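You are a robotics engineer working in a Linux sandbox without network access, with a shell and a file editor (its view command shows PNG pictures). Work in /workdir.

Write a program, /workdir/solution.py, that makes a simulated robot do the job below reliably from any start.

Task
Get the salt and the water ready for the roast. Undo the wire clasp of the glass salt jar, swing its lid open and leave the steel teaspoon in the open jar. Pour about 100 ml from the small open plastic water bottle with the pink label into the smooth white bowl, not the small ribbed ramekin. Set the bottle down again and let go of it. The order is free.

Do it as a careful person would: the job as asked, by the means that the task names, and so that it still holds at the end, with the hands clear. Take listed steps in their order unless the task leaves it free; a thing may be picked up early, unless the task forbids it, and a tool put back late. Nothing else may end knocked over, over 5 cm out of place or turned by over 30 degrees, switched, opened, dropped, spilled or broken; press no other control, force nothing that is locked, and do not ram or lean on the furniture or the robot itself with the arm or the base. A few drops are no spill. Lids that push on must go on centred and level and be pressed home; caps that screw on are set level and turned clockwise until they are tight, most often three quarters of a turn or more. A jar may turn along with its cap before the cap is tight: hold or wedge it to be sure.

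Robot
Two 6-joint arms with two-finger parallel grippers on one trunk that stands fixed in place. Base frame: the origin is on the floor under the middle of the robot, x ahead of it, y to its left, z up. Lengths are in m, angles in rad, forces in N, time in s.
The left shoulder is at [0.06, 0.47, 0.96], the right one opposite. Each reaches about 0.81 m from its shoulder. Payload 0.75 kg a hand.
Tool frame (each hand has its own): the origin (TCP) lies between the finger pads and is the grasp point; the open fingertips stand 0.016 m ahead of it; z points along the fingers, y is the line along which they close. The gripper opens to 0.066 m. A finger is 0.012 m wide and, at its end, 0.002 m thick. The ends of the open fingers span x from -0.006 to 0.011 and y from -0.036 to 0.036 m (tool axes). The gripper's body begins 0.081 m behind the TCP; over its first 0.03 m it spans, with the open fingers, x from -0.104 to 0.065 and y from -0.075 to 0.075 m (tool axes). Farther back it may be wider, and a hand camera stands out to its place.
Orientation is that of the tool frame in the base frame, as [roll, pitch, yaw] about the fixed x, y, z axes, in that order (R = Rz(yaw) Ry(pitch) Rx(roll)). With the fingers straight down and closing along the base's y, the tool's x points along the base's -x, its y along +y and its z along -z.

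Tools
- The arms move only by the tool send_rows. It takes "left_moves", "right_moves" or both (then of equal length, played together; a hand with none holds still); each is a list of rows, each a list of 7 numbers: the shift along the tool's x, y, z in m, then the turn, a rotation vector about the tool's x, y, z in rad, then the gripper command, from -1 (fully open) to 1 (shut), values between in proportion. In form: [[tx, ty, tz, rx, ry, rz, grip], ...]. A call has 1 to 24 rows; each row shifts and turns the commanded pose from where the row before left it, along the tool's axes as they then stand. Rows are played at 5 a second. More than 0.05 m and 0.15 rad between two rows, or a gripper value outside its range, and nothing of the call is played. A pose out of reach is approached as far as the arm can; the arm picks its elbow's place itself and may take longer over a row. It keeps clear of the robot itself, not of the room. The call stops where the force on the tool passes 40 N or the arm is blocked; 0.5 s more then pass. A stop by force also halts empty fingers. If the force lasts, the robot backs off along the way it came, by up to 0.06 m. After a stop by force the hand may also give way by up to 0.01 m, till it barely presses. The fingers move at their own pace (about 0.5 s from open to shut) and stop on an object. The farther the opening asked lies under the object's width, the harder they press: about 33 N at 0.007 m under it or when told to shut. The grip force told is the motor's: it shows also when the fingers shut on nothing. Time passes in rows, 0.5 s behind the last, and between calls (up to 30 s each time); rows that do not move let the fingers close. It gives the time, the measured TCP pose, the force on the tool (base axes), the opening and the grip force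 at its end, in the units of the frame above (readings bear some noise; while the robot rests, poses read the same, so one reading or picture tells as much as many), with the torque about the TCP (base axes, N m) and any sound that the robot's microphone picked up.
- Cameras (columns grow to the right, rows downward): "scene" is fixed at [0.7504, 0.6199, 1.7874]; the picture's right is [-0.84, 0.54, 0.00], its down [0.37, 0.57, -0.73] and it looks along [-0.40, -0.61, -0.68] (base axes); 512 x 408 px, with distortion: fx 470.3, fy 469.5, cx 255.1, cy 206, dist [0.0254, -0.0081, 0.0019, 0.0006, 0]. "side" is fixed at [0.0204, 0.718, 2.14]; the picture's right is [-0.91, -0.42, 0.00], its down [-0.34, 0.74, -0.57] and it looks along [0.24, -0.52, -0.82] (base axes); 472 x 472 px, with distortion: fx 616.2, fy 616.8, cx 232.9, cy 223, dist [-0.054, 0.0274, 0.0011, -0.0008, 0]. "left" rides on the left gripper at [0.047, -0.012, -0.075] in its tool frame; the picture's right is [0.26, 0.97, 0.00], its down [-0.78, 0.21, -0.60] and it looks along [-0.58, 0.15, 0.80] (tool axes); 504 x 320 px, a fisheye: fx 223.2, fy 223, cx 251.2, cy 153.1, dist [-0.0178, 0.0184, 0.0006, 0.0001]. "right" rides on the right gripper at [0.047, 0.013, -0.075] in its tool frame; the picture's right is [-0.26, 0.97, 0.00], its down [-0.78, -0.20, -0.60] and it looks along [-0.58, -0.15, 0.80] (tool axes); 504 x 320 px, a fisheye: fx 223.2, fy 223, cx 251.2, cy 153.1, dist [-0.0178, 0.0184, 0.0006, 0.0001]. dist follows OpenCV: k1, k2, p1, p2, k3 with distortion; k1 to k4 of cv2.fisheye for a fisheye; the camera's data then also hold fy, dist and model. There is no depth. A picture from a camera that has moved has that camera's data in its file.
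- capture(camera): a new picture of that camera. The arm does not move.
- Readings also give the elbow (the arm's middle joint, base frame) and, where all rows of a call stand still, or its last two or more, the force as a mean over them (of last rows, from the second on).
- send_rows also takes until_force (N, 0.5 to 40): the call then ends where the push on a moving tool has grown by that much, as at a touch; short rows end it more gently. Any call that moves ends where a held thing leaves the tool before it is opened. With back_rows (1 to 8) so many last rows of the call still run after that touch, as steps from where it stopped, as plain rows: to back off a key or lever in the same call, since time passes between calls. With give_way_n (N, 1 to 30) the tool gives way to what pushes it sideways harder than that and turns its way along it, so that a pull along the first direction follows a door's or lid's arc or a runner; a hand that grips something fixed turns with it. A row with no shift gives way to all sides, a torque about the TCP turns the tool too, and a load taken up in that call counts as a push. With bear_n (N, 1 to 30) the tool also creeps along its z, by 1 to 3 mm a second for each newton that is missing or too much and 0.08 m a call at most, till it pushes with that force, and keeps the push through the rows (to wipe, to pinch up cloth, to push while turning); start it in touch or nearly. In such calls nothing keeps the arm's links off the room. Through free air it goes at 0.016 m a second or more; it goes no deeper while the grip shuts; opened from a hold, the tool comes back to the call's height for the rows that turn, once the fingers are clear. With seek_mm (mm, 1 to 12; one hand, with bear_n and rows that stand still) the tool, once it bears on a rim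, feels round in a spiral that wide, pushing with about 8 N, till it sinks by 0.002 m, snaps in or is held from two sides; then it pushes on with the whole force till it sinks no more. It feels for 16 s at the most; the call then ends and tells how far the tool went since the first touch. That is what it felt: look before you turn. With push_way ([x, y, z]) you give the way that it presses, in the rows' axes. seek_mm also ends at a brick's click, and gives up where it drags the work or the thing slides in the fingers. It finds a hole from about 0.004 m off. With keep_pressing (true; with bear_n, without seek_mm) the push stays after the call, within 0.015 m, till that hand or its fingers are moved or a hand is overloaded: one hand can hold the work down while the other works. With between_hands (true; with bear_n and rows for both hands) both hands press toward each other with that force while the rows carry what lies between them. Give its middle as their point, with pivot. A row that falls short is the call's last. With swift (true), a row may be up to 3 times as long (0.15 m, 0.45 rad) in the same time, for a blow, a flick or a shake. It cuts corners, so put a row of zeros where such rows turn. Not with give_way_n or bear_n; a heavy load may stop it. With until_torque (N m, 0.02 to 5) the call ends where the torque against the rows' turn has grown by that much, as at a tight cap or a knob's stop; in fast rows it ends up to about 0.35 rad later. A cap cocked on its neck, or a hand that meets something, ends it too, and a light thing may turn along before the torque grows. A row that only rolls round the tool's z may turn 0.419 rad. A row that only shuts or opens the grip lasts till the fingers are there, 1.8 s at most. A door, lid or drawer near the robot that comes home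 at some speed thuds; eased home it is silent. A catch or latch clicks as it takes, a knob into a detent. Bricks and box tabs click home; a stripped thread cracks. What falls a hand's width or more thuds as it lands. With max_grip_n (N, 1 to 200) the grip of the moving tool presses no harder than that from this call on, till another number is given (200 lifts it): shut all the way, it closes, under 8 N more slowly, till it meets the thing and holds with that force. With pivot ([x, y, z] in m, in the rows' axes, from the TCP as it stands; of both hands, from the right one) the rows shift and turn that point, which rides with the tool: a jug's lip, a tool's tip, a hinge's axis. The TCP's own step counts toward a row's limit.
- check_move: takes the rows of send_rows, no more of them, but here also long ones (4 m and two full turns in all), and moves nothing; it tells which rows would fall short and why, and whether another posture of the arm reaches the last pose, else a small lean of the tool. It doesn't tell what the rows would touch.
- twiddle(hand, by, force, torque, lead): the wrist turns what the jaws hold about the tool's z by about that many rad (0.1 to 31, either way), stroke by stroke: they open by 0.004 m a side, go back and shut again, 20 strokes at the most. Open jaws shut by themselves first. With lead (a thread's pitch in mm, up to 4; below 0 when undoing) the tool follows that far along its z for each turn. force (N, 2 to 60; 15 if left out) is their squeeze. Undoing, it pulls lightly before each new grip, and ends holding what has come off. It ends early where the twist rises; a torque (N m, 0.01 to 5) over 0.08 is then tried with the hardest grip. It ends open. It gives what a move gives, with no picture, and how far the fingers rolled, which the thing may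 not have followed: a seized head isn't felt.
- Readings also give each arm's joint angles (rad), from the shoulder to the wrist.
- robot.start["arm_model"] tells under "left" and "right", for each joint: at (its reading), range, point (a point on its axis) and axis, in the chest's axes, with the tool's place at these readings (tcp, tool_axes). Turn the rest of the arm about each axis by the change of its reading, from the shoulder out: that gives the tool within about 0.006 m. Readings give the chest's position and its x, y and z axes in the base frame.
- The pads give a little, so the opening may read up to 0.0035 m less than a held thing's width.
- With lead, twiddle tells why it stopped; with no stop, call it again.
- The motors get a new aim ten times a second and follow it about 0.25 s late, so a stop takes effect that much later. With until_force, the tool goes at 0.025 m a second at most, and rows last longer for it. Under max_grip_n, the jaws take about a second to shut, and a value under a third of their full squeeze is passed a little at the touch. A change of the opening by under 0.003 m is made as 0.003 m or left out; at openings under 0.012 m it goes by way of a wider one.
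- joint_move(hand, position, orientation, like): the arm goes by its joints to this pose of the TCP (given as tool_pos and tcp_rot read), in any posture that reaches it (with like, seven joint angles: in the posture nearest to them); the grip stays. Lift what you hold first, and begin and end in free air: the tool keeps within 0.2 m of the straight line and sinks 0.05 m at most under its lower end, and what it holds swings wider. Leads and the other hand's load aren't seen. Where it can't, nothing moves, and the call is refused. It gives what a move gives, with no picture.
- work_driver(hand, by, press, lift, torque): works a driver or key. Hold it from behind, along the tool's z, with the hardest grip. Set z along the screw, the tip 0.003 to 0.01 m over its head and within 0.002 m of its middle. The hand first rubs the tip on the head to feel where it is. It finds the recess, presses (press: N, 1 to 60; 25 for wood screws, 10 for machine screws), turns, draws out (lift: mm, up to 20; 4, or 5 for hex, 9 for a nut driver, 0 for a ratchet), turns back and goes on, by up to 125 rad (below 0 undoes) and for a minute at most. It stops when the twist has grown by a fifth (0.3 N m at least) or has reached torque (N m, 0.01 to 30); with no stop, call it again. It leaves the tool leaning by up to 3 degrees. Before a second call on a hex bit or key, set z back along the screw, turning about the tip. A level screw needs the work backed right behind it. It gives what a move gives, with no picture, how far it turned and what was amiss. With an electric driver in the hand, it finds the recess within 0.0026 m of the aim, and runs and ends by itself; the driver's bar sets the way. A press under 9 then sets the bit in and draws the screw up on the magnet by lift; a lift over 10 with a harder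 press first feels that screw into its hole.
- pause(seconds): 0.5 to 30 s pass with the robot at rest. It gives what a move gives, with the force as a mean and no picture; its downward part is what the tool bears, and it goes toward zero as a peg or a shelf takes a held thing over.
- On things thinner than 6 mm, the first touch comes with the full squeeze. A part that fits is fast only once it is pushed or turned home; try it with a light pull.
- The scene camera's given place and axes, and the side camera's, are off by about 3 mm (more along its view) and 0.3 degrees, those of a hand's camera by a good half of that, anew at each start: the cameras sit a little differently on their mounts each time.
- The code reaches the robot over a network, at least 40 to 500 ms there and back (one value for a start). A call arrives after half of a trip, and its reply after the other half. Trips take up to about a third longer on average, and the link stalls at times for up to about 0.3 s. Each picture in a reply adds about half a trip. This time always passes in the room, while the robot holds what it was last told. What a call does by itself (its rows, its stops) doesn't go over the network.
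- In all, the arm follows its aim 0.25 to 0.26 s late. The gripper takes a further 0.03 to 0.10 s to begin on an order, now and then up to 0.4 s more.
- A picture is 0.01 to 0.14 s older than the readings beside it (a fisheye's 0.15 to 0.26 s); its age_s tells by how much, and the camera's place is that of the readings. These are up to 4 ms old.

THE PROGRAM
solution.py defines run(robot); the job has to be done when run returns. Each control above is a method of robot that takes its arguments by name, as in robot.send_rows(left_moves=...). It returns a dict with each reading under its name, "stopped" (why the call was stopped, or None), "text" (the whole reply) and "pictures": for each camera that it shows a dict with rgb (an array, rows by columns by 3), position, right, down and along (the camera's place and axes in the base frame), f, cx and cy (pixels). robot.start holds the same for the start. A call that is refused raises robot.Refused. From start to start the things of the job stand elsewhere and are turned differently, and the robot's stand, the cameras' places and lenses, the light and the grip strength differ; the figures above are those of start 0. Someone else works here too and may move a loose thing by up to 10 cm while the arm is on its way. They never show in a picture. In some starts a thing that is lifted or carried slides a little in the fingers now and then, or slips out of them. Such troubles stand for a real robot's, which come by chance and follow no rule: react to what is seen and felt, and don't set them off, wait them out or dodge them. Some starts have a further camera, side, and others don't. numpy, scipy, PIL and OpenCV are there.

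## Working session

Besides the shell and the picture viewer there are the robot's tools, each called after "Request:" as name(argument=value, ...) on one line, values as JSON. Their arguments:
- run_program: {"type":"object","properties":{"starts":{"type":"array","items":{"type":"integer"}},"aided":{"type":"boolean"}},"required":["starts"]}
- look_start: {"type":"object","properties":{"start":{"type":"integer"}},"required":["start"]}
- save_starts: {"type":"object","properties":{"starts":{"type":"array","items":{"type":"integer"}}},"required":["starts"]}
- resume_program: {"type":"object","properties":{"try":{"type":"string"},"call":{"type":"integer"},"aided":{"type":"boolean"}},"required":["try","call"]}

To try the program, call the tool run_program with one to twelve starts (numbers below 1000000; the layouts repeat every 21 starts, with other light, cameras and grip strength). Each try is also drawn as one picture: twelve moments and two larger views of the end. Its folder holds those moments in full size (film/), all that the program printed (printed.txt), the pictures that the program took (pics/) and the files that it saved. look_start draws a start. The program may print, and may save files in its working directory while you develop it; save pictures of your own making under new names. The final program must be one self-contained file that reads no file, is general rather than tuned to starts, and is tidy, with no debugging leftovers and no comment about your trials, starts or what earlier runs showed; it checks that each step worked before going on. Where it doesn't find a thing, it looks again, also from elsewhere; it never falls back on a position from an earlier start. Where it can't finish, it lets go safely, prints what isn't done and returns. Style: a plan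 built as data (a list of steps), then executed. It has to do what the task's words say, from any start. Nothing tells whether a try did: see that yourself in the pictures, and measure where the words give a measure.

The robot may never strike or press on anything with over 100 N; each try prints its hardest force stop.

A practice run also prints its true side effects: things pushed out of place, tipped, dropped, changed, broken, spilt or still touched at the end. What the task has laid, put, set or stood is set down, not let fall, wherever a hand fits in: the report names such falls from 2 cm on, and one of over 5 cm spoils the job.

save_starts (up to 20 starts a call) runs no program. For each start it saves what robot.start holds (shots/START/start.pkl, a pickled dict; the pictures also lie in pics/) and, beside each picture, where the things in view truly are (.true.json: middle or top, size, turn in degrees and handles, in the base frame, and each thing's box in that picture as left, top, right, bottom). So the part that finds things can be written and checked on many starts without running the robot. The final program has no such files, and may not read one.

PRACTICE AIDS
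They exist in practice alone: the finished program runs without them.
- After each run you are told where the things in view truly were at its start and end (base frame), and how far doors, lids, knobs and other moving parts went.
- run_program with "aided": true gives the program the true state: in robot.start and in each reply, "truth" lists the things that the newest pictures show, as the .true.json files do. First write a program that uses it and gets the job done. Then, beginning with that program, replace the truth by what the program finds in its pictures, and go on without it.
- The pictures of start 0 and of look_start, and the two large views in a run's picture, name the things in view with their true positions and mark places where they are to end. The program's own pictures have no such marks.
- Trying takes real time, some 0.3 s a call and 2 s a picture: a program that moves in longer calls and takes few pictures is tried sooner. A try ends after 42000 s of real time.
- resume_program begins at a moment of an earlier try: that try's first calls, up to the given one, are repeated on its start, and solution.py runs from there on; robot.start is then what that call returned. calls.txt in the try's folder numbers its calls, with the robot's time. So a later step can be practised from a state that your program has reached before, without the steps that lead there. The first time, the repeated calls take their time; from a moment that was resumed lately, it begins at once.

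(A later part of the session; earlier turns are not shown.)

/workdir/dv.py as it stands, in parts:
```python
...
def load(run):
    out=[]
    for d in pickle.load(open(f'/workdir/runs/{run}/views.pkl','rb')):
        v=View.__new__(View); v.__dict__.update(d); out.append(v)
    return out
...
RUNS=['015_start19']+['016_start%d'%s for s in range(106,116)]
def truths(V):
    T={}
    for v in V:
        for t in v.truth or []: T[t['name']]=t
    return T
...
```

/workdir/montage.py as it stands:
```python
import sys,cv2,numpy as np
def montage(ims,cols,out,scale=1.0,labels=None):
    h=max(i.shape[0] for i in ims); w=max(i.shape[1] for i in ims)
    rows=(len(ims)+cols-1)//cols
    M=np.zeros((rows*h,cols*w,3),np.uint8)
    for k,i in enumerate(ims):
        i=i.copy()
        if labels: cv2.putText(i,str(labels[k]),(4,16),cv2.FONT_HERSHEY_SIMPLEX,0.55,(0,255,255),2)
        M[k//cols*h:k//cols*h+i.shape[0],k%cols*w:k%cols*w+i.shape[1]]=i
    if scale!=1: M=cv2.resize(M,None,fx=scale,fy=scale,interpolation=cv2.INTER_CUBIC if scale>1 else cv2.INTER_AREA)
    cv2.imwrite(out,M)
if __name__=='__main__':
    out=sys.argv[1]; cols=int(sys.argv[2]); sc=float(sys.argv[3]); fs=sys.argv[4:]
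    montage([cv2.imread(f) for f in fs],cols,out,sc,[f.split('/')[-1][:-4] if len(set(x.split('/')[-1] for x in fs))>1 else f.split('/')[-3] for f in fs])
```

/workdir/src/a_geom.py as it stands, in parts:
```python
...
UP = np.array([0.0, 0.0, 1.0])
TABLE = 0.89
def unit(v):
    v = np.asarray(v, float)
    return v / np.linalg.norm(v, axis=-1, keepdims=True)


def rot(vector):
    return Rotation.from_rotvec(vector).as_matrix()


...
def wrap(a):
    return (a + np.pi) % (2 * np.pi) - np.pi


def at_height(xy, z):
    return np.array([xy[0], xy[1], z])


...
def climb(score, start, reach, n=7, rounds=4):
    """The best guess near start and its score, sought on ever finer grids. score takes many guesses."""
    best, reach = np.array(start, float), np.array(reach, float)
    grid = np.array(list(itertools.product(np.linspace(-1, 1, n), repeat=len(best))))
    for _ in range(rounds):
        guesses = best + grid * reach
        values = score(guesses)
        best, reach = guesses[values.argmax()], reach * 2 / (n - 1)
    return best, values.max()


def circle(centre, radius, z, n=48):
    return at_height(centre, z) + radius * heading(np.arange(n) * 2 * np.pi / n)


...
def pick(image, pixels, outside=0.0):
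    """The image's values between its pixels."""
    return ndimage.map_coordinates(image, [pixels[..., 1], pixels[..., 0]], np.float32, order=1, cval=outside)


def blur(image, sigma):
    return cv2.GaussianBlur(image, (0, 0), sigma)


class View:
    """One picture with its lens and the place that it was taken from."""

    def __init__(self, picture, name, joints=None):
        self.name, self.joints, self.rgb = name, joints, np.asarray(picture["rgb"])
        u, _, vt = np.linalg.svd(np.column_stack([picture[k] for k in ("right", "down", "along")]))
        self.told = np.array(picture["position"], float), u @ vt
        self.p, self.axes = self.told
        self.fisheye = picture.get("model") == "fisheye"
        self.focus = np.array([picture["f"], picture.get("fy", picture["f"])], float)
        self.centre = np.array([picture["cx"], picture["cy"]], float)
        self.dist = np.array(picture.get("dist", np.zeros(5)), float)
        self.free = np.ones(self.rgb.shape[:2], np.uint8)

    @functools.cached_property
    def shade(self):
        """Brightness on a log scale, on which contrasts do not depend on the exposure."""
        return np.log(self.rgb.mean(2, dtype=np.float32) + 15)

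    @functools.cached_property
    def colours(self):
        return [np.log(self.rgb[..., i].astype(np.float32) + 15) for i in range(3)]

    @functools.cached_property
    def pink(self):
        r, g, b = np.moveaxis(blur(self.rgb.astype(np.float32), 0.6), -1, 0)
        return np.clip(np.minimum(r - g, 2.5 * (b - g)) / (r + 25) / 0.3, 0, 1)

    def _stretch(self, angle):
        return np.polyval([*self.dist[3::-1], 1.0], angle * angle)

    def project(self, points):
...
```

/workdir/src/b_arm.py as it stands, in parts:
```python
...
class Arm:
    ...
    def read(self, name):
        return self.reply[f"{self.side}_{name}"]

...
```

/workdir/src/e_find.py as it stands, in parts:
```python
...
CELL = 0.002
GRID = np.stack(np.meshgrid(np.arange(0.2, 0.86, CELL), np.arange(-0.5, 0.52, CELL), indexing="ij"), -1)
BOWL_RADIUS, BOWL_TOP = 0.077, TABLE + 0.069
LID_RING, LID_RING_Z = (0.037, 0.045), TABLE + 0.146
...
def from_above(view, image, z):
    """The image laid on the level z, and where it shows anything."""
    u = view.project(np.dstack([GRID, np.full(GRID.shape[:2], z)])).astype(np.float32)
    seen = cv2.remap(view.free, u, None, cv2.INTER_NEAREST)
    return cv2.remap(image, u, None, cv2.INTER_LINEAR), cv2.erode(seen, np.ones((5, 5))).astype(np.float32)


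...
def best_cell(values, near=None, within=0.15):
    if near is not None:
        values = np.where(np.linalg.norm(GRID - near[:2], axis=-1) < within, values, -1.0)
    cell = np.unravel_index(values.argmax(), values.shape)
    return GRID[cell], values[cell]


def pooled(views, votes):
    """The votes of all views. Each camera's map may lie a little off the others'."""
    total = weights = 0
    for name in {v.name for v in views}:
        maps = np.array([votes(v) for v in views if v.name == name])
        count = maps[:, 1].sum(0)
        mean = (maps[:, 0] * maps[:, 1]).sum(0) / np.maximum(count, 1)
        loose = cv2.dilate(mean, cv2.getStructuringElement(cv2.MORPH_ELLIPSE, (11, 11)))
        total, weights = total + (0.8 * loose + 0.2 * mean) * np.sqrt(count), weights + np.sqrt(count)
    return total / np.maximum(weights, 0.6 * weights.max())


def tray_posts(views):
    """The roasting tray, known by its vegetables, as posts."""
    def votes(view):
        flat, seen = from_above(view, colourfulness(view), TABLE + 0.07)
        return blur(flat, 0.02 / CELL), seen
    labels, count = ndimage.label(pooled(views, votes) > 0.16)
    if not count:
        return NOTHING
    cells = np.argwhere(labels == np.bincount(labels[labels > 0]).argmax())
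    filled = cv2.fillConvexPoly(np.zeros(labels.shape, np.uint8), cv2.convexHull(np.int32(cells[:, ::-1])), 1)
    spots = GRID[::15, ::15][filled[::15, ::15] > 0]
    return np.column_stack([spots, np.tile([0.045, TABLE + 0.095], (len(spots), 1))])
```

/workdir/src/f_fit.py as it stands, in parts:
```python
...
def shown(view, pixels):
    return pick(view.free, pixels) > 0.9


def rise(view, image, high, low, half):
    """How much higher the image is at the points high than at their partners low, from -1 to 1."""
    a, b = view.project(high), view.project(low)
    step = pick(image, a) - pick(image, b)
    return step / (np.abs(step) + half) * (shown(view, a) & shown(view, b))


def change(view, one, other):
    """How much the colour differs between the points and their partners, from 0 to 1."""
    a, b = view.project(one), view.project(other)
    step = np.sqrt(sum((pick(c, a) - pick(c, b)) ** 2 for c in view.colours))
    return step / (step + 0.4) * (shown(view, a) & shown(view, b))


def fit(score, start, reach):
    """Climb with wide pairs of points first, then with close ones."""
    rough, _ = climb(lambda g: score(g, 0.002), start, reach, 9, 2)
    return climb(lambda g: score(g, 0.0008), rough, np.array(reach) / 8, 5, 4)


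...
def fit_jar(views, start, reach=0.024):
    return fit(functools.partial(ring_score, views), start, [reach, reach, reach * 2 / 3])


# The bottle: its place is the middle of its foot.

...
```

View /workdir/v/a.png

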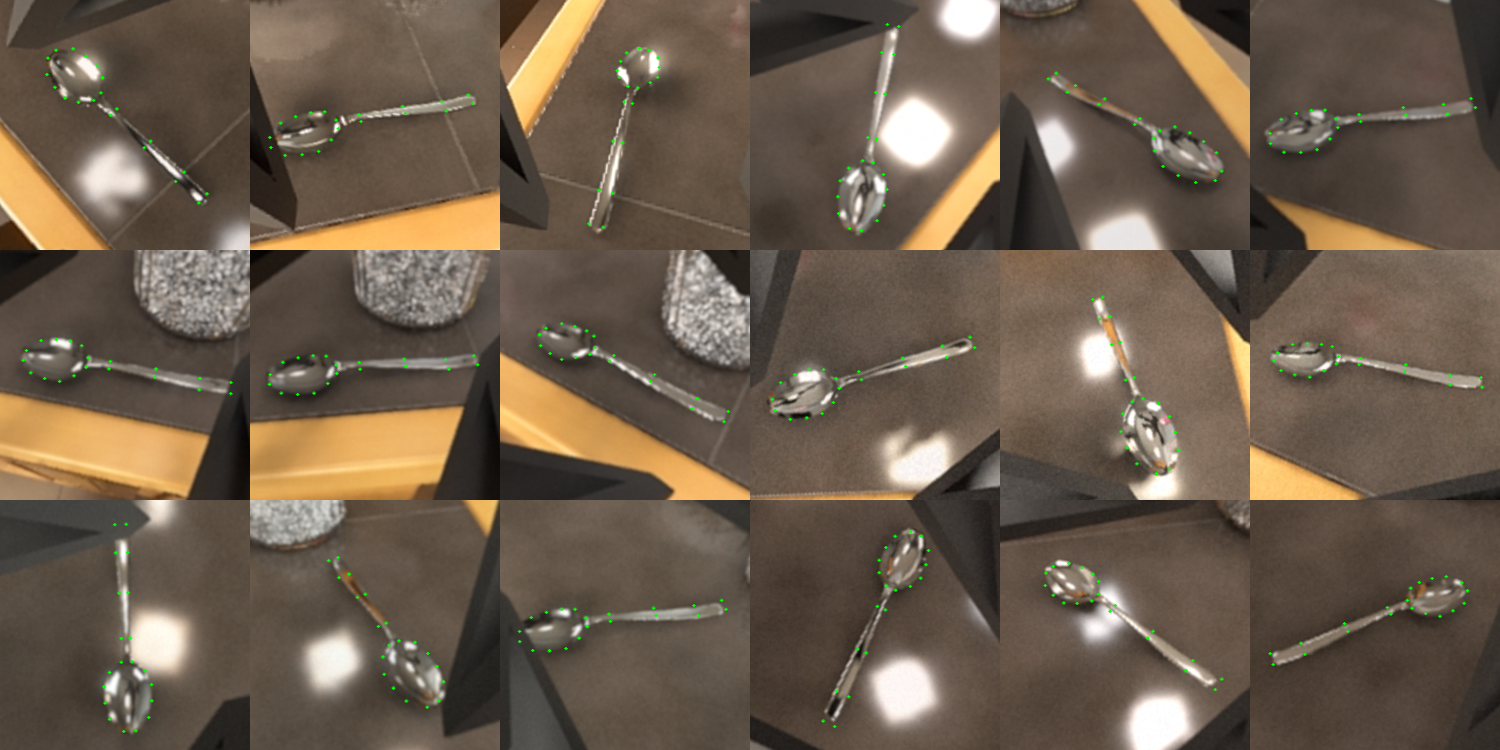

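```bash
cd /workdir; python3 - <<'E'
s=open('src/a_geom.py').read()
s=s.replace('''    def _stretch(self, angle):''','''    @functools.cached_property
    def wires(self):
        """Thin bright lines, from 0 to 1."""
        line = cv2.morphologyEx(blur(self.shade, 0.6), cv2.MORPH_TOPHAT, disc(7))
        return line / (line + 0.25)

    def _stretch(self, angle):''').replace('''class View:''','''def disc(size):
    return cv2.getStructuringElement(cv2.MORPH_ELLIPSE, (size, size))


class View:''')
open('src/a_geom.py','w').write(s)
s=open('src/e_find.py').read()
s=s.replace("cv2.getStructuringElement(cv2.MORPH_ELLIPSE, (11, 11))","disc(11)")
s=s.replace('''def tray_posts''','''def spoon_kernels(yaw):
    """Weights of the spoon's bowl and of the halves of its handle, against what lies to either side."""
    span = np.arange(-44, 45) * CELL
    x, y = np.meshgrid(span, span, indexing="ij")
    along, across = x * np.cos(yaw) + y * np.sin(yaw), y * np.cos(yaw) - x * np.sin(yaw)
    oval = np.hypot((along - 0.048) / 0.022, across / 0.0145)
    parts = [(oval < 1.05, (oval > 1.5) & (oval < 1.9) & (np.abs(across) > 0.008))]
    for middle, side in itertools.product((-0.045, 0.0), (-1, 1)):
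        stretch = np.abs(along - middle) < 0.022
        parts.append((stretch & (np.abs(across) < 0.005), stretch & (np.abs(side * across - 0.014) < 0.004)))
    return [inside / inside.sum() - outside / outside.sum() for inside, outside in parts]


def find_spoon(views, near=None, within=0.15):
    """The spoon's middle and the way that its bowl points, and how clear it is."""
    def edges(view):
        slope = np.hypot(*np.gradient(blur(view.shade, 0.6)))
        return from_above(view, slope / (slope + 0.06), TABLE + 0.008)

    maps = []
    for name in {v.name for v in views}:
        flat, seen = np.moveaxis(np.array([edges(v) for v in views if v.name == name]), 1, 0)
        maps.append(((flat * seen).sum(0) / np.maximum(seen.sum(0), 1))[:220])
    best = []
    for yaw in np.arange(48) * np.pi / 24:
        kernels = spoon_kernels(yaw)
        votes = [np.min([cv2.filter2D(m, -1, k) for k in kernels], 0) for m in maps]
        total = np.zeros(GRID.shape[:2])
        total[:220] = np.mean([np.maximum(0.8 * cv2.dilate(v, disc(13)) + 0.2 * v, 0) for v in votes], 0)
        place, value = best_cell(total, near, within)
        best.append((value, np.r_[place, TABLE, yaw]))
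    value, pose = max(best, key=lambda b: b[0])
    return pose, value


def tray_posts''')
open('src/e_find.py','w').write(s)
s=open('src/f_fit.py').read()
s=s.replace('''# The bottle: its place''','''# Points of the jar, from its place: x runs toward the clasp.
CLASP_PIVOT, LID_HINGE = np.array([0.056, 0, -0.033]), np.array([-0.054, 0, -0.013])
CLASP_TOP, CLASP_BAR, CLASP_HALF_WIDTH = np.array([0.06, 0, 0.009]), np.array([0.056, 0, -0.003]), 0.0115
JAR_RADIUS = 0.049


def clasp_score(views, centre, yaws, angles):
    """How well wire loops at these bearings, swung out by these angles, show in the views."""
    side = np.array([0, CLASP_HALF_WIDTH, 0])
    top, bar = CLASP_TOP - CLASP_PIVOT, CLASP_BAR - CLASP_PIVOT
    loop = np.vstack([np.linspace(top - 0.7 * side, top + 0.7 * side, 7), np.linspace(bar - side, bar + side, 7),
                      np.linspace(top + 0.9 * side, bar / 2 + side, 7), np.linspace(top - 0.9 * side, bar / 2 - side, 7)])
    swung = CLASP_PIVOT + loop @ np.swapaxes(rot(np.outer(angles, [0, 1, 0])), 1, 2)
    points = centre + swung @ np.swapaxes(rot(np.outer(yaws, UP)), 1, 2)
    total = seen = 0
    for view in views:
        back, pixels = view.p - points, view.project(points)
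        nearest = ((centre - points)[..., :2] * back[..., :2]).sum(-1) / (back[..., :2] ** 2).sum(-1)
        passing = points + back * np.clip(nearest, 0, np.maximum((centre[2] - points[..., 2]) / back[..., 2], 0))[..., None]
        clear = shown(view, pixels) & (np.linalg.norm((passing - centre)[..., :2], axis=-1) > JAR_RADIUS - 0.002)
        behind = centre + (points - view.p) * 0
        total, seen = total + (pick(view.wires, pixels) * clear).sum(1), seen + clear.sum(1)
    return total / (seen + 0.3 * len(loop))


def fit_clasp(views, centre):
    """The bearing of the shut clasp, and how much clearer it shows there than anywhere else."""
    yaws = np.radians(np.arange(360.0))
    scores = ndimage.gaussian_filter1d(clasp_score(views, centre, yaws, 0 * yaws), 1.5, mode="wrap")
    yaw = yaws[scores.argmax()]
    return yaw, scores.max(), scores[np.abs(wrap(yaws - yaw)) > 0.5].max()


# The bowl: its place is the middle of its rim.

def fit_bowl(views, start, reach=0.024):
    def score(centres, apart):
        inner, outer = (centres[:, None] + circle((0, 0), BOWL_RADIUS + s * apart, 0) for s in (-1.5, 1.5))
        return np.mean([rise(v, v.shade, inner, outer, 0.2).mean(1) for v in views], 0)
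    return fit(score, start, [reach, reach, reach / 4])


# The spoon: its pose is the spot on the counter under its middle, and the way that its bowl points.
# At these distances from its middle it has these half widths and heights.
SPOON = np.array([[-0.07, 0.004, 0.003], [-0.05, 0.0042, 0.004], [-0.02, 0.003, 0.01], [0.01, 0.0026, 0.012],
                  [0.025, 0.0032, 0.011], [0.031, 0.0105, 0.011], [0.04, 0.0145, 0.009], [0.05, 0.0145, 0.009],
                  [0.06, 0.012, 0.009], [0.068, 0.004, 0.008], [0.07, 0.0, 0.008]])


def spoon_score(views, poses, apart):
    along = np.r_[np.linspace(-0.068, 0.024, 14), np.linspace(0.029, 0.066, 10)]
    width, height = (np.interp(along, SPOON[:, 0], SPOON[:, i]) for i in (1, 2))
    edge = np.column_stack([along, width, height])
    outward = unit(np.column_stack([-np.gradient(width, along), np.ones_like(along), np.zeros_like(along)]))
    edge = np.vstack([edge, edge * [1, -1, 1], *[SPOON[[0, -1]] * [1, 0, 1]] * 2])
    outward = np.vstack([outward, outward * [1, -1, 1], *[[[-1, 0, 0], [1, 0, 0]]] * 2])
    turns = np.swapaxes(rot(np.outer(poses[:, 3], UP)), 1, 2)
    inside, outside, beyond = (poses[:, None, :3] + (edge + k * apart * outward) @ turns for k in (-1, 1, 3))
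    return np.mean([(change(v, inside, outside) - change(v, outside, beyond) / 2).mean(1) for v in views], 0)


def fit_spoon(views, start, reach=0.024):
    rough, _ = climb(lambda g: spoon_score(views, g, 0.0025), start, [reach, reach, 0, 0.15], (13, 13, 1, 7), 1)
    rough, _ = climb(lambda g: spoon_score(views, g, 0.0015), rough, [0.005, 0.005, 0.006, 0.05], 5, 2)
    return climb(lambda g: spoon_score(views, g, 0.0008), rough, [0.002, 0.002, 0.002, 0.02], 5, 3)


# The bottle: its place''')
s=s.replace("        behind = centre + (points - view.p) * 0\n","")
open('src/f_fit.py','w').write(s)
s=open('src/a_geom.py').read()
s=s.replace('''    grid = np.array(list(itertools.product(np.linspace(-1, 1, n), repeat=len(best))))
''','''    n = np.broadcast_to(n, best.shape)
    grid = np.array(list(itertools.product(*(np.linspace(-1, 1, k) for k in n))))
''').replace("reach * 2 / (n - 1)","reach * 2 / np.maximum(n - 1, 1)")
open('src/a_geom.py','w').write(s)
E
cat > t21.py <<'E'
from dv import *
import time
for run in RUNS:
    V=load(run); T=truths(V); t=T['teaspoon']; g0=np.r_[t['centre'][:2],.89,np.radians(t['yaw'])]
    W=[v for v in V if v.tag in('survey','parked')]
    tt=time.time(); g,s=find_spoon(W); out='%s spoon coarse %2d mm %4d deg %.3f %.1fs'%(run[-3:],np.linalg.norm((g-g0)[:2])*1e3,np.degrees(wrap(g[3]-g0[3])),s,time.time()-tt)
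    import dv
    bc=dv.best_cell; dv.best_cell=lambda val,n,w:bc(np.where(np.linalg.norm(GRID-g0[:2],axis=-1)>.06,val,0)); out+=' rival %.3f'%find_spoon(W)[1]; dv.best_cell=bc
    C=[v for v in V if v.tag=='teaspoon']; tt=time.time(); g,s=fit_spoon(C,g); out+=' | fine %s %4.1f %.2f flip %.2f off %.2f %.1fs'%(((g-g0)[:3]*1e3).round(),np.degrees(wrap(g[3]-g0[3])),s,fit_spoon(C,g+[0,0,0,np.pi])[1],fit_spoon(C,g+[.05,.05,0,1])[1],time.time()-tt)
    print(out)
    W=[v for v in V if v.tag=='salt jar']; c,s=fit_jar(W[:4],at_height(T['salt jar']['centre'],1.036)); y0=np.radians(T['salt jar']['yaw']-90); out='    clasp'
    for sub in(W[:4],W[:2],W[:1],W[1:4]):
        y,a,b=fit_clasp(sub,c); out+=' | %5.1f %.2f/%.2f'%(np.degrees(wrap(y-y0)),a,b)
    W=[v for v in V if v.tag=='white bowl']; c0=at_height(T['white bowl']['centre'],BOWL_TOP); c,s=fit_bowl(W,c0)
    print(out,' bowl',((c-c0)*1e3).round(),'%.2f off %.2f'%(s,fit_bowl(W,c0+[-.05,.03,0])[1]))
E
python3 t21.py
```

```text
t19 spoon coarse  3 mm   -4 deg 0.310 6.7s rival 0.255 | fine [ 4. -3. -2.] -0.7 0.32 flip 0.19 off 0.10 1.3s
    clasp |   0.0 0.40/0.09 |   0.0 0.41/0.16 |  49.0 0.07/0.06 |   0.0 0.40/0.10  bowl [ 6. -3.  3.] 0.47 off 0.04
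106 spoon coarse 243 mm  150 deg 0.255 6.7s rival 0.255 | fine [ -57. -202.   -4.] 158.2 0.08 flip 0.08 off 0.12 1.2s
    clasp |  -1.0 0.33/0.10 |  -2.0 0.32/0.14 |  -2.0 0.33/0.04 |  -1.0 0.29/0.12  bowl [  6. -19.   7.] 0.53 off 0.05
107 spoon coarse 567 mm   -3 deg 0.276 6.7s rival 0.276 | fine [-63. 532. -12.] -17.9 0.00 flip 0.00 off 0.00 0.7s
    clasp |   1.0 0.34/0.06 |   0.0 0.29/0.07 |   1.0 0.32/0.11 |   1.0 0.31/0.07  bowl [ 0. -2.  5.] 0.56 off 0.06
108 spoon coarse  6 mm    0 deg 0.245 6.6s rival 0.243 | fine [11. 11.  0.]  1.4 0.35 flip 0.20 off 0.13 1.4s
    clasp |  -1.0 0.38/0.09 |  -2.0 0.38/0.04 |  -2.0 0.36/0.04 |  -1.0 0.34/0.09  bowl [12. 18.  5.] 0.51 off 0.04
109 spoon coarse 231 mm  165 deg 0.246 6.6s rival 0.246 | fine [-123.  170.    5.] 156.4 0.06 flip 0.07 off 0.02 1.2s
    clasp |   0.0 0.34/0.10 |   0.0 0.36/0.10 |  -1.0 0.33/0.14 |   0.0 0.30/0.10  bowl [-16. -12.   4.] 0.49 off 0.29
110 spoon coarse  3 mm    1 deg 0.209 6.6s rival 0.165 | fine [22. 14.  6.]  3.7 0.30 flip 0.21 off 0.08 1.4s
    clasp |  -1.0 0.31/0.15 |   0.0 0.24/0.08 |   2.0 0.13/0.06 |  -1.0 0.30/0.18  bowl [22. 23.  8.] 0.35 off 0.05
111 spoon coarse 353 mm   40 deg 0.233 6.5s rival 0.233 | fine [-43. 323.  -9.] 32.4 0.01 flip 0.02 off 0.00 1.0s
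    clasp |  -1.0 0.23/0.07 |   0.0 0.19/0.07 |   0.0 0.15/0.07 |  -1.0 0.22/0.08  bowl [ 3. 10.  4.] 0.45 off 0.04
112 spoon coarse 394 mm  145 deg 0.236 6.6s rival 0.236 | fine [-131.  353.    4.] 136.3 0.00 flip 0.02 off 0.00 1.0s
    clasp |   0.0 0.42/0.08 |   0.0 0.44/0.08 |  -1.0 0.40/0.10 |   1.0 0.40/0.08  bowl [5. 8. 4.] 0.48 off 0.06
113 spoon coarse 54 mm -119 deg 0.208 6.5s rival 0.207 | fine [-48.  -7.  -2.] -112.3 0.12 flip 0.13 off 0.11 1.3s
    clasp |  -1.0 0.35/0.11 |  -1.0 0.33/0.15 |   3.0 0.18/0.07 |  -1.0 0.40/0.13  bowl [-10. -18.   1.] 0.49 off 0.06
114 spoon coarse 113 mm  101 deg 0.242 6.5s rival 0.242 | fine [-95.  81.  12.] 103.3 0.08 flip 0.10 off 0.08 1.3s
    clasp |  -2.0 0.37/0.11 |  -1.0 0.40/0.17 |  73.0 0.06/0.06 |  -2.0 0.38/0.12  bowl [ -5. -13.   2.] 0.63 off 0.06
115 spoon coarse 65 mm  -84 deg 0.298 6.6s rival 0.298 | fine [-39.  43.  -6.] -72.3 0.11 flip 0.14 off 0.07 1.3s
    clasp |   1.0 0.39/0.08 |   2.0 0.37/0.05 |   1.0 0.36/0.05 |   1.0 0.37/0.08  bowl [ 4. 12.  3.] 0.42 off 0.06
```

```bash
cd /workdir; cat > t22.py <<'E'
from dv import *
def edges(view):
    slope = np.hypot(*np.gradient(blur(view.shade, 0.6)))
    return from_above(view, slope / (slope + 0.06), TABLE + 0.008)
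ims=[];lab=[]
for run in [RUNS[i] for i in(1,2,4,6,8)]:
    V=load(run); W=[v for v in V if v.tag in('survey','parked')]
    for name in('left','right','scene','side'):
        X=[edges(v) for v in W if v.name==name]
        if X:
            flat,seen=np.moveaxis(np.array(X),1,0); m=(flat*seen).sum(0)/np.maximum(seen.sum(0),1)
        else: m=m*0
        ims.append(cv2.cvtColor(np.uint8(np.clip(m*300,0,255))[20:220,130:450][::-1,::-1],8)); lab.append(run[-3:]+name)
montage(ims,4,'v/a.png',1.15,lab)
E
python3 t22.py
```

```text
(no output)
```

View /workdir/v/a.png

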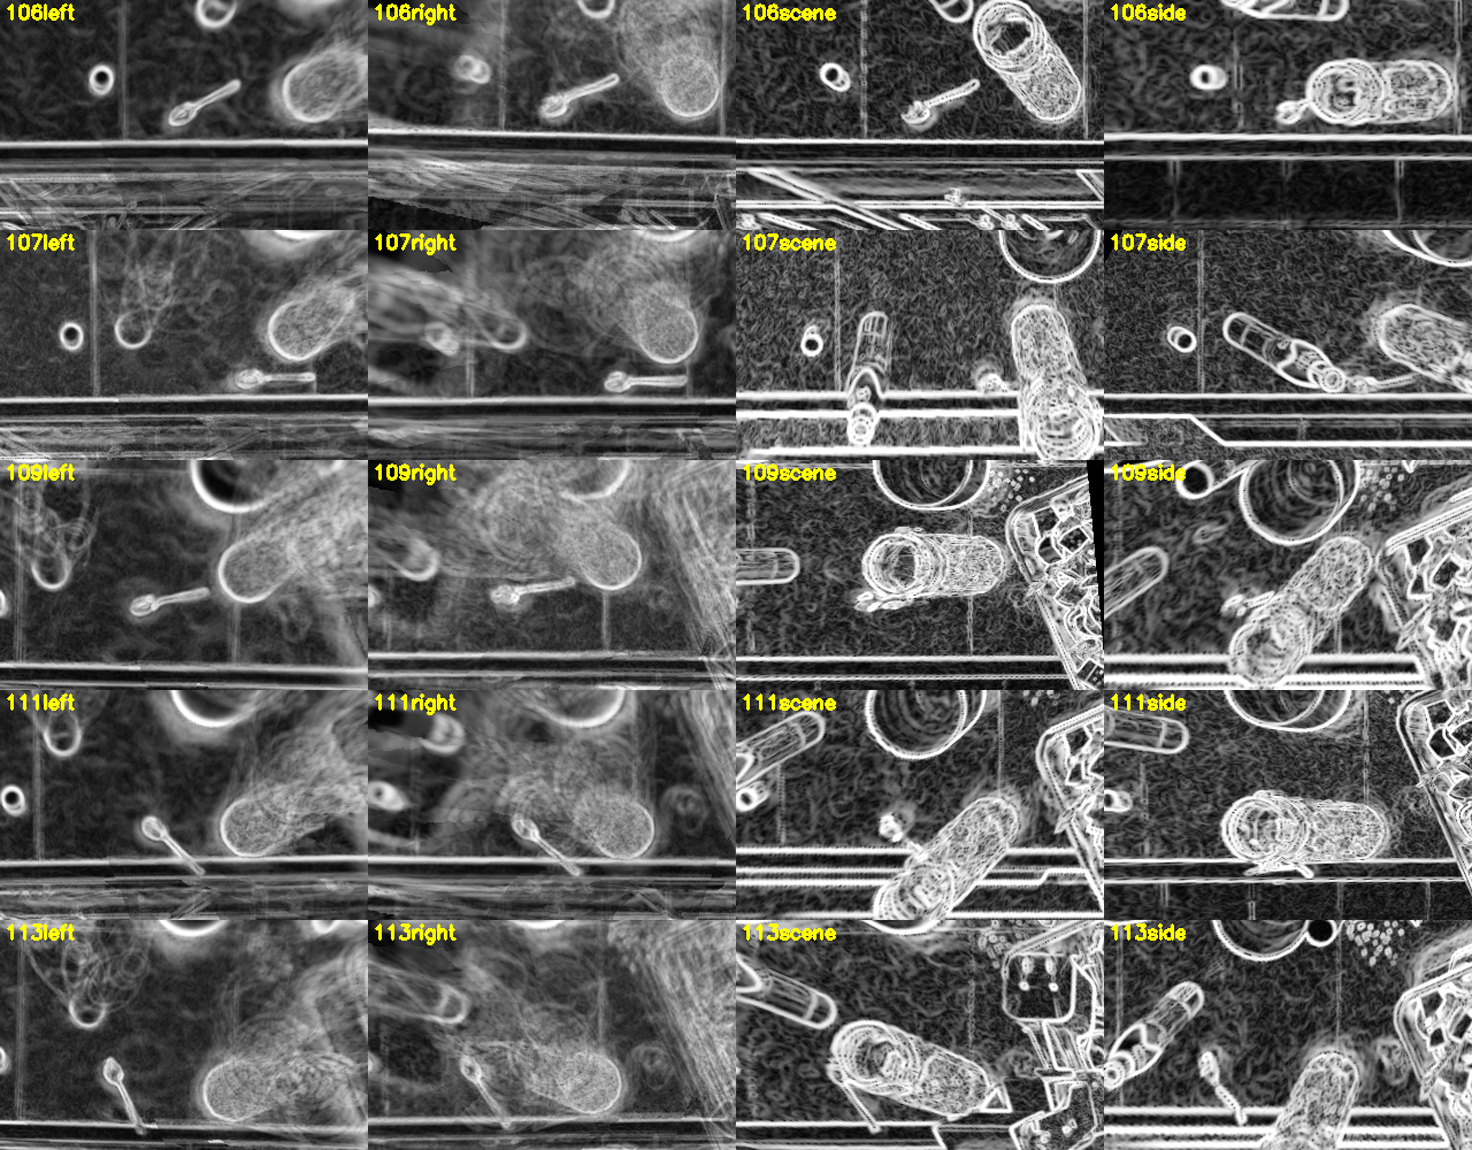

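```bash
cd /workdir; python3 - <<'E'
s=open('src/e_find.py').read()
a=s.index('def spoon_kernels'); b=s.index('def tray_posts')
s=s[:a]+'''def spoon_kernels(yaw):
    """Weights of parts of the spoon against what lies beside them."""
    span = np.arange(-46, 47) * CELL
    x, y = np.meshgrid(span, span, indexing="ij")
    along, across = x * np.cos(yaw) + y * np.sin(yaw), y * np.cos(yaw) - x * np.sin(yaw)
    oval = np.hypot((along - 0.048) / 0.022, across / 0.0145)
    handle = (np.abs(along + 0.022) < 0.045) & (np.abs(across) < 0.005)
    parts = [(handle, (np.abs(np.abs(along) - 0.084) < 0.006) & (np.abs(across) < 0.005))]
    for aside in (across, -across):
        parts.append(((oval < 1.05) & (aside > 0.007), (np.abs(oval - 1.7) < 0.2) & (aside > 0.012)))
        parts.append((handle, (np.abs(along + 0.022) < 0.045) & (np.abs(aside - 0.014) < 0.004)))
    return [inside / inside.sum() - outside / outside.sum() for inside, outside in parts]


def find_spoon(views, near=None, within=0.15):
    """The spoon's pose, and how clearly it shows."""
    def edges(view):
        slope = np.hypot(*np.gradient(blur(view.shade, 0.6)))
        return from_above(view, slope / (slope + 0.06), TABLE + 0.008)

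    maps, weights = [], []
    for name in {v.name for v in views}:
        flat, seen = np.moveaxis(np.array([edges(v) for v in views if v.name == name]), 1, 0)[..., :SPOON_ROWS, :]
        maps.append((flat * seen).sum(0) / np.maximum(seen.sum(0), 1))
        weights.append(np.sqrt(len(seen)))
    best = []
    for yaw in np.arange(48) * np.pi / 24:
        kernels = spoon_kernels(yaw)
        votes = [np.maximum(np.min([cv2.filter2D(m, -1, k) for k in kernels], 0), 0) for m in maps]
        total = np.zeros(GRID.shape[:2])
        total[:SPOON_ROWS] = np.average([0.8 * cv2.dilate(v, disc(13)) + 0.2 * v for v in votes], 0, weights)
        place, value = best_cell(total, near, within)
        best.append((np.r_[place, TABLE, yaw], value))
    return max(best, key=lambda b: b[1])


'''+s[b:]
s=s.replace("BOWL_RADIUS, BOWL_TOP =","SPOON_ROWS = 240  # of the grid: the spoon is sought in front of the row of dishes\nBOWL_RADIUS, BOWL_TOP =")
open('src/e_find.py','w').write(s)
E
python3 t21.py | grep spoon; python3 - <<'E'
from dv import *
import dv
D=[]
for run in RUNS:
    V=load(run); T=truths(V); D.append(([v for v in V if v.tag=='white bowl'],at_height(T['white bowl']['centre'],BOWL_TOP)))
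for r in(.076,.077,.078,.079):
    dv.BOWL_RADIUS=r; R=[fit_bowl(W,c) for W,c in D]; print(r,np.mean([x[1] for x in R]),np.mean([x[0][2] for x in R]),np.std([x[0][2] for x in R]))
print([(n,t['centre'],t.get('size')) for run in RUNS for n,t in truths(load(run)).items() if 'rame' in n])
E
```

```text
t19 spoon coarse  4 mm   -4 deg 0.306 8.9s rival 0.105 | fine [ 4. -4. -3.] -1.1 0.32 flip 0.18 off 0.09 1.4s
106 spoon coarse  5 mm    0 deg 0.260 8.8s rival 0.117 | fine [3. 1. 1.]  0.6 0.30 flip 0.17 off 0.11 1.3s
107 spoon coarse  6 mm   -3 deg 0.213 8.6s rival 0.137 | fine [ 2. -1.  0.]  0.0 0.27 flip 0.19 off 0.13 1.3s
108 spoon coarse  9 mm    0 deg 0.285 8.7s rival 0.156 | fine [11. 11.  0.]  1.4 0.35 flip 0.20 off 0.13 1.4s
109 spoon coarse 10 mm    0 deg 0.177 8.6s rival 0.115 | fine [-12. -10.  -1.]  0.7 0.27 flip 0.16 off 0.10 1.3s
110 spoon coarse  4 mm    1 deg 0.166 8.6s rival 0.104 | fine [22. 14.  6.]  3.7 0.30 flip 0.21 off 0.08 1.3s
111 spoon coarse  9 mm    3 deg 0.191 8.5s rival 0.116 | fine [1. 4. 1.]  0.8 0.32 flip 0.21 off 0.08 1.3s
112 spoon coarse  7 mm    3 deg 0.216 8.6s rival 0.123 | fine [ 5.  5. -1.]  0.5 0.37 flip 0.22 off 0.07 1.3s
113 spoon coarse  3 mm    0 deg 0.201 8.6s rival 0.136 | fine [-6. -8. -4.] -1.9 0.31 flip 0.21 off 0.08 1.3s
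114 spoon coarse 10 mm   -4 deg 0.180 8.6s rival 0.150 | fine [  1. -10.  -1.] -1.4 0.29 flip 0.20 off 0.10 1.4s
115 spoon coarse  2 mm    6 deg 0.239 8.5s rival 0.159 | fine [ 7.  8. -0.]  0.1 0.38 flip 0.24 off 0.10 1.4s
0.076 0.4075122 0.964552556818182 0.0014748012542947792
0.077 0.48777393 0.9631846590909091 0.0018940886541563295
0.078 0.53112 0.9614417613636362 0.001947886052189406
0.079 0.54510117 0.9598906250000002 0.0020449928456198205
[]
```

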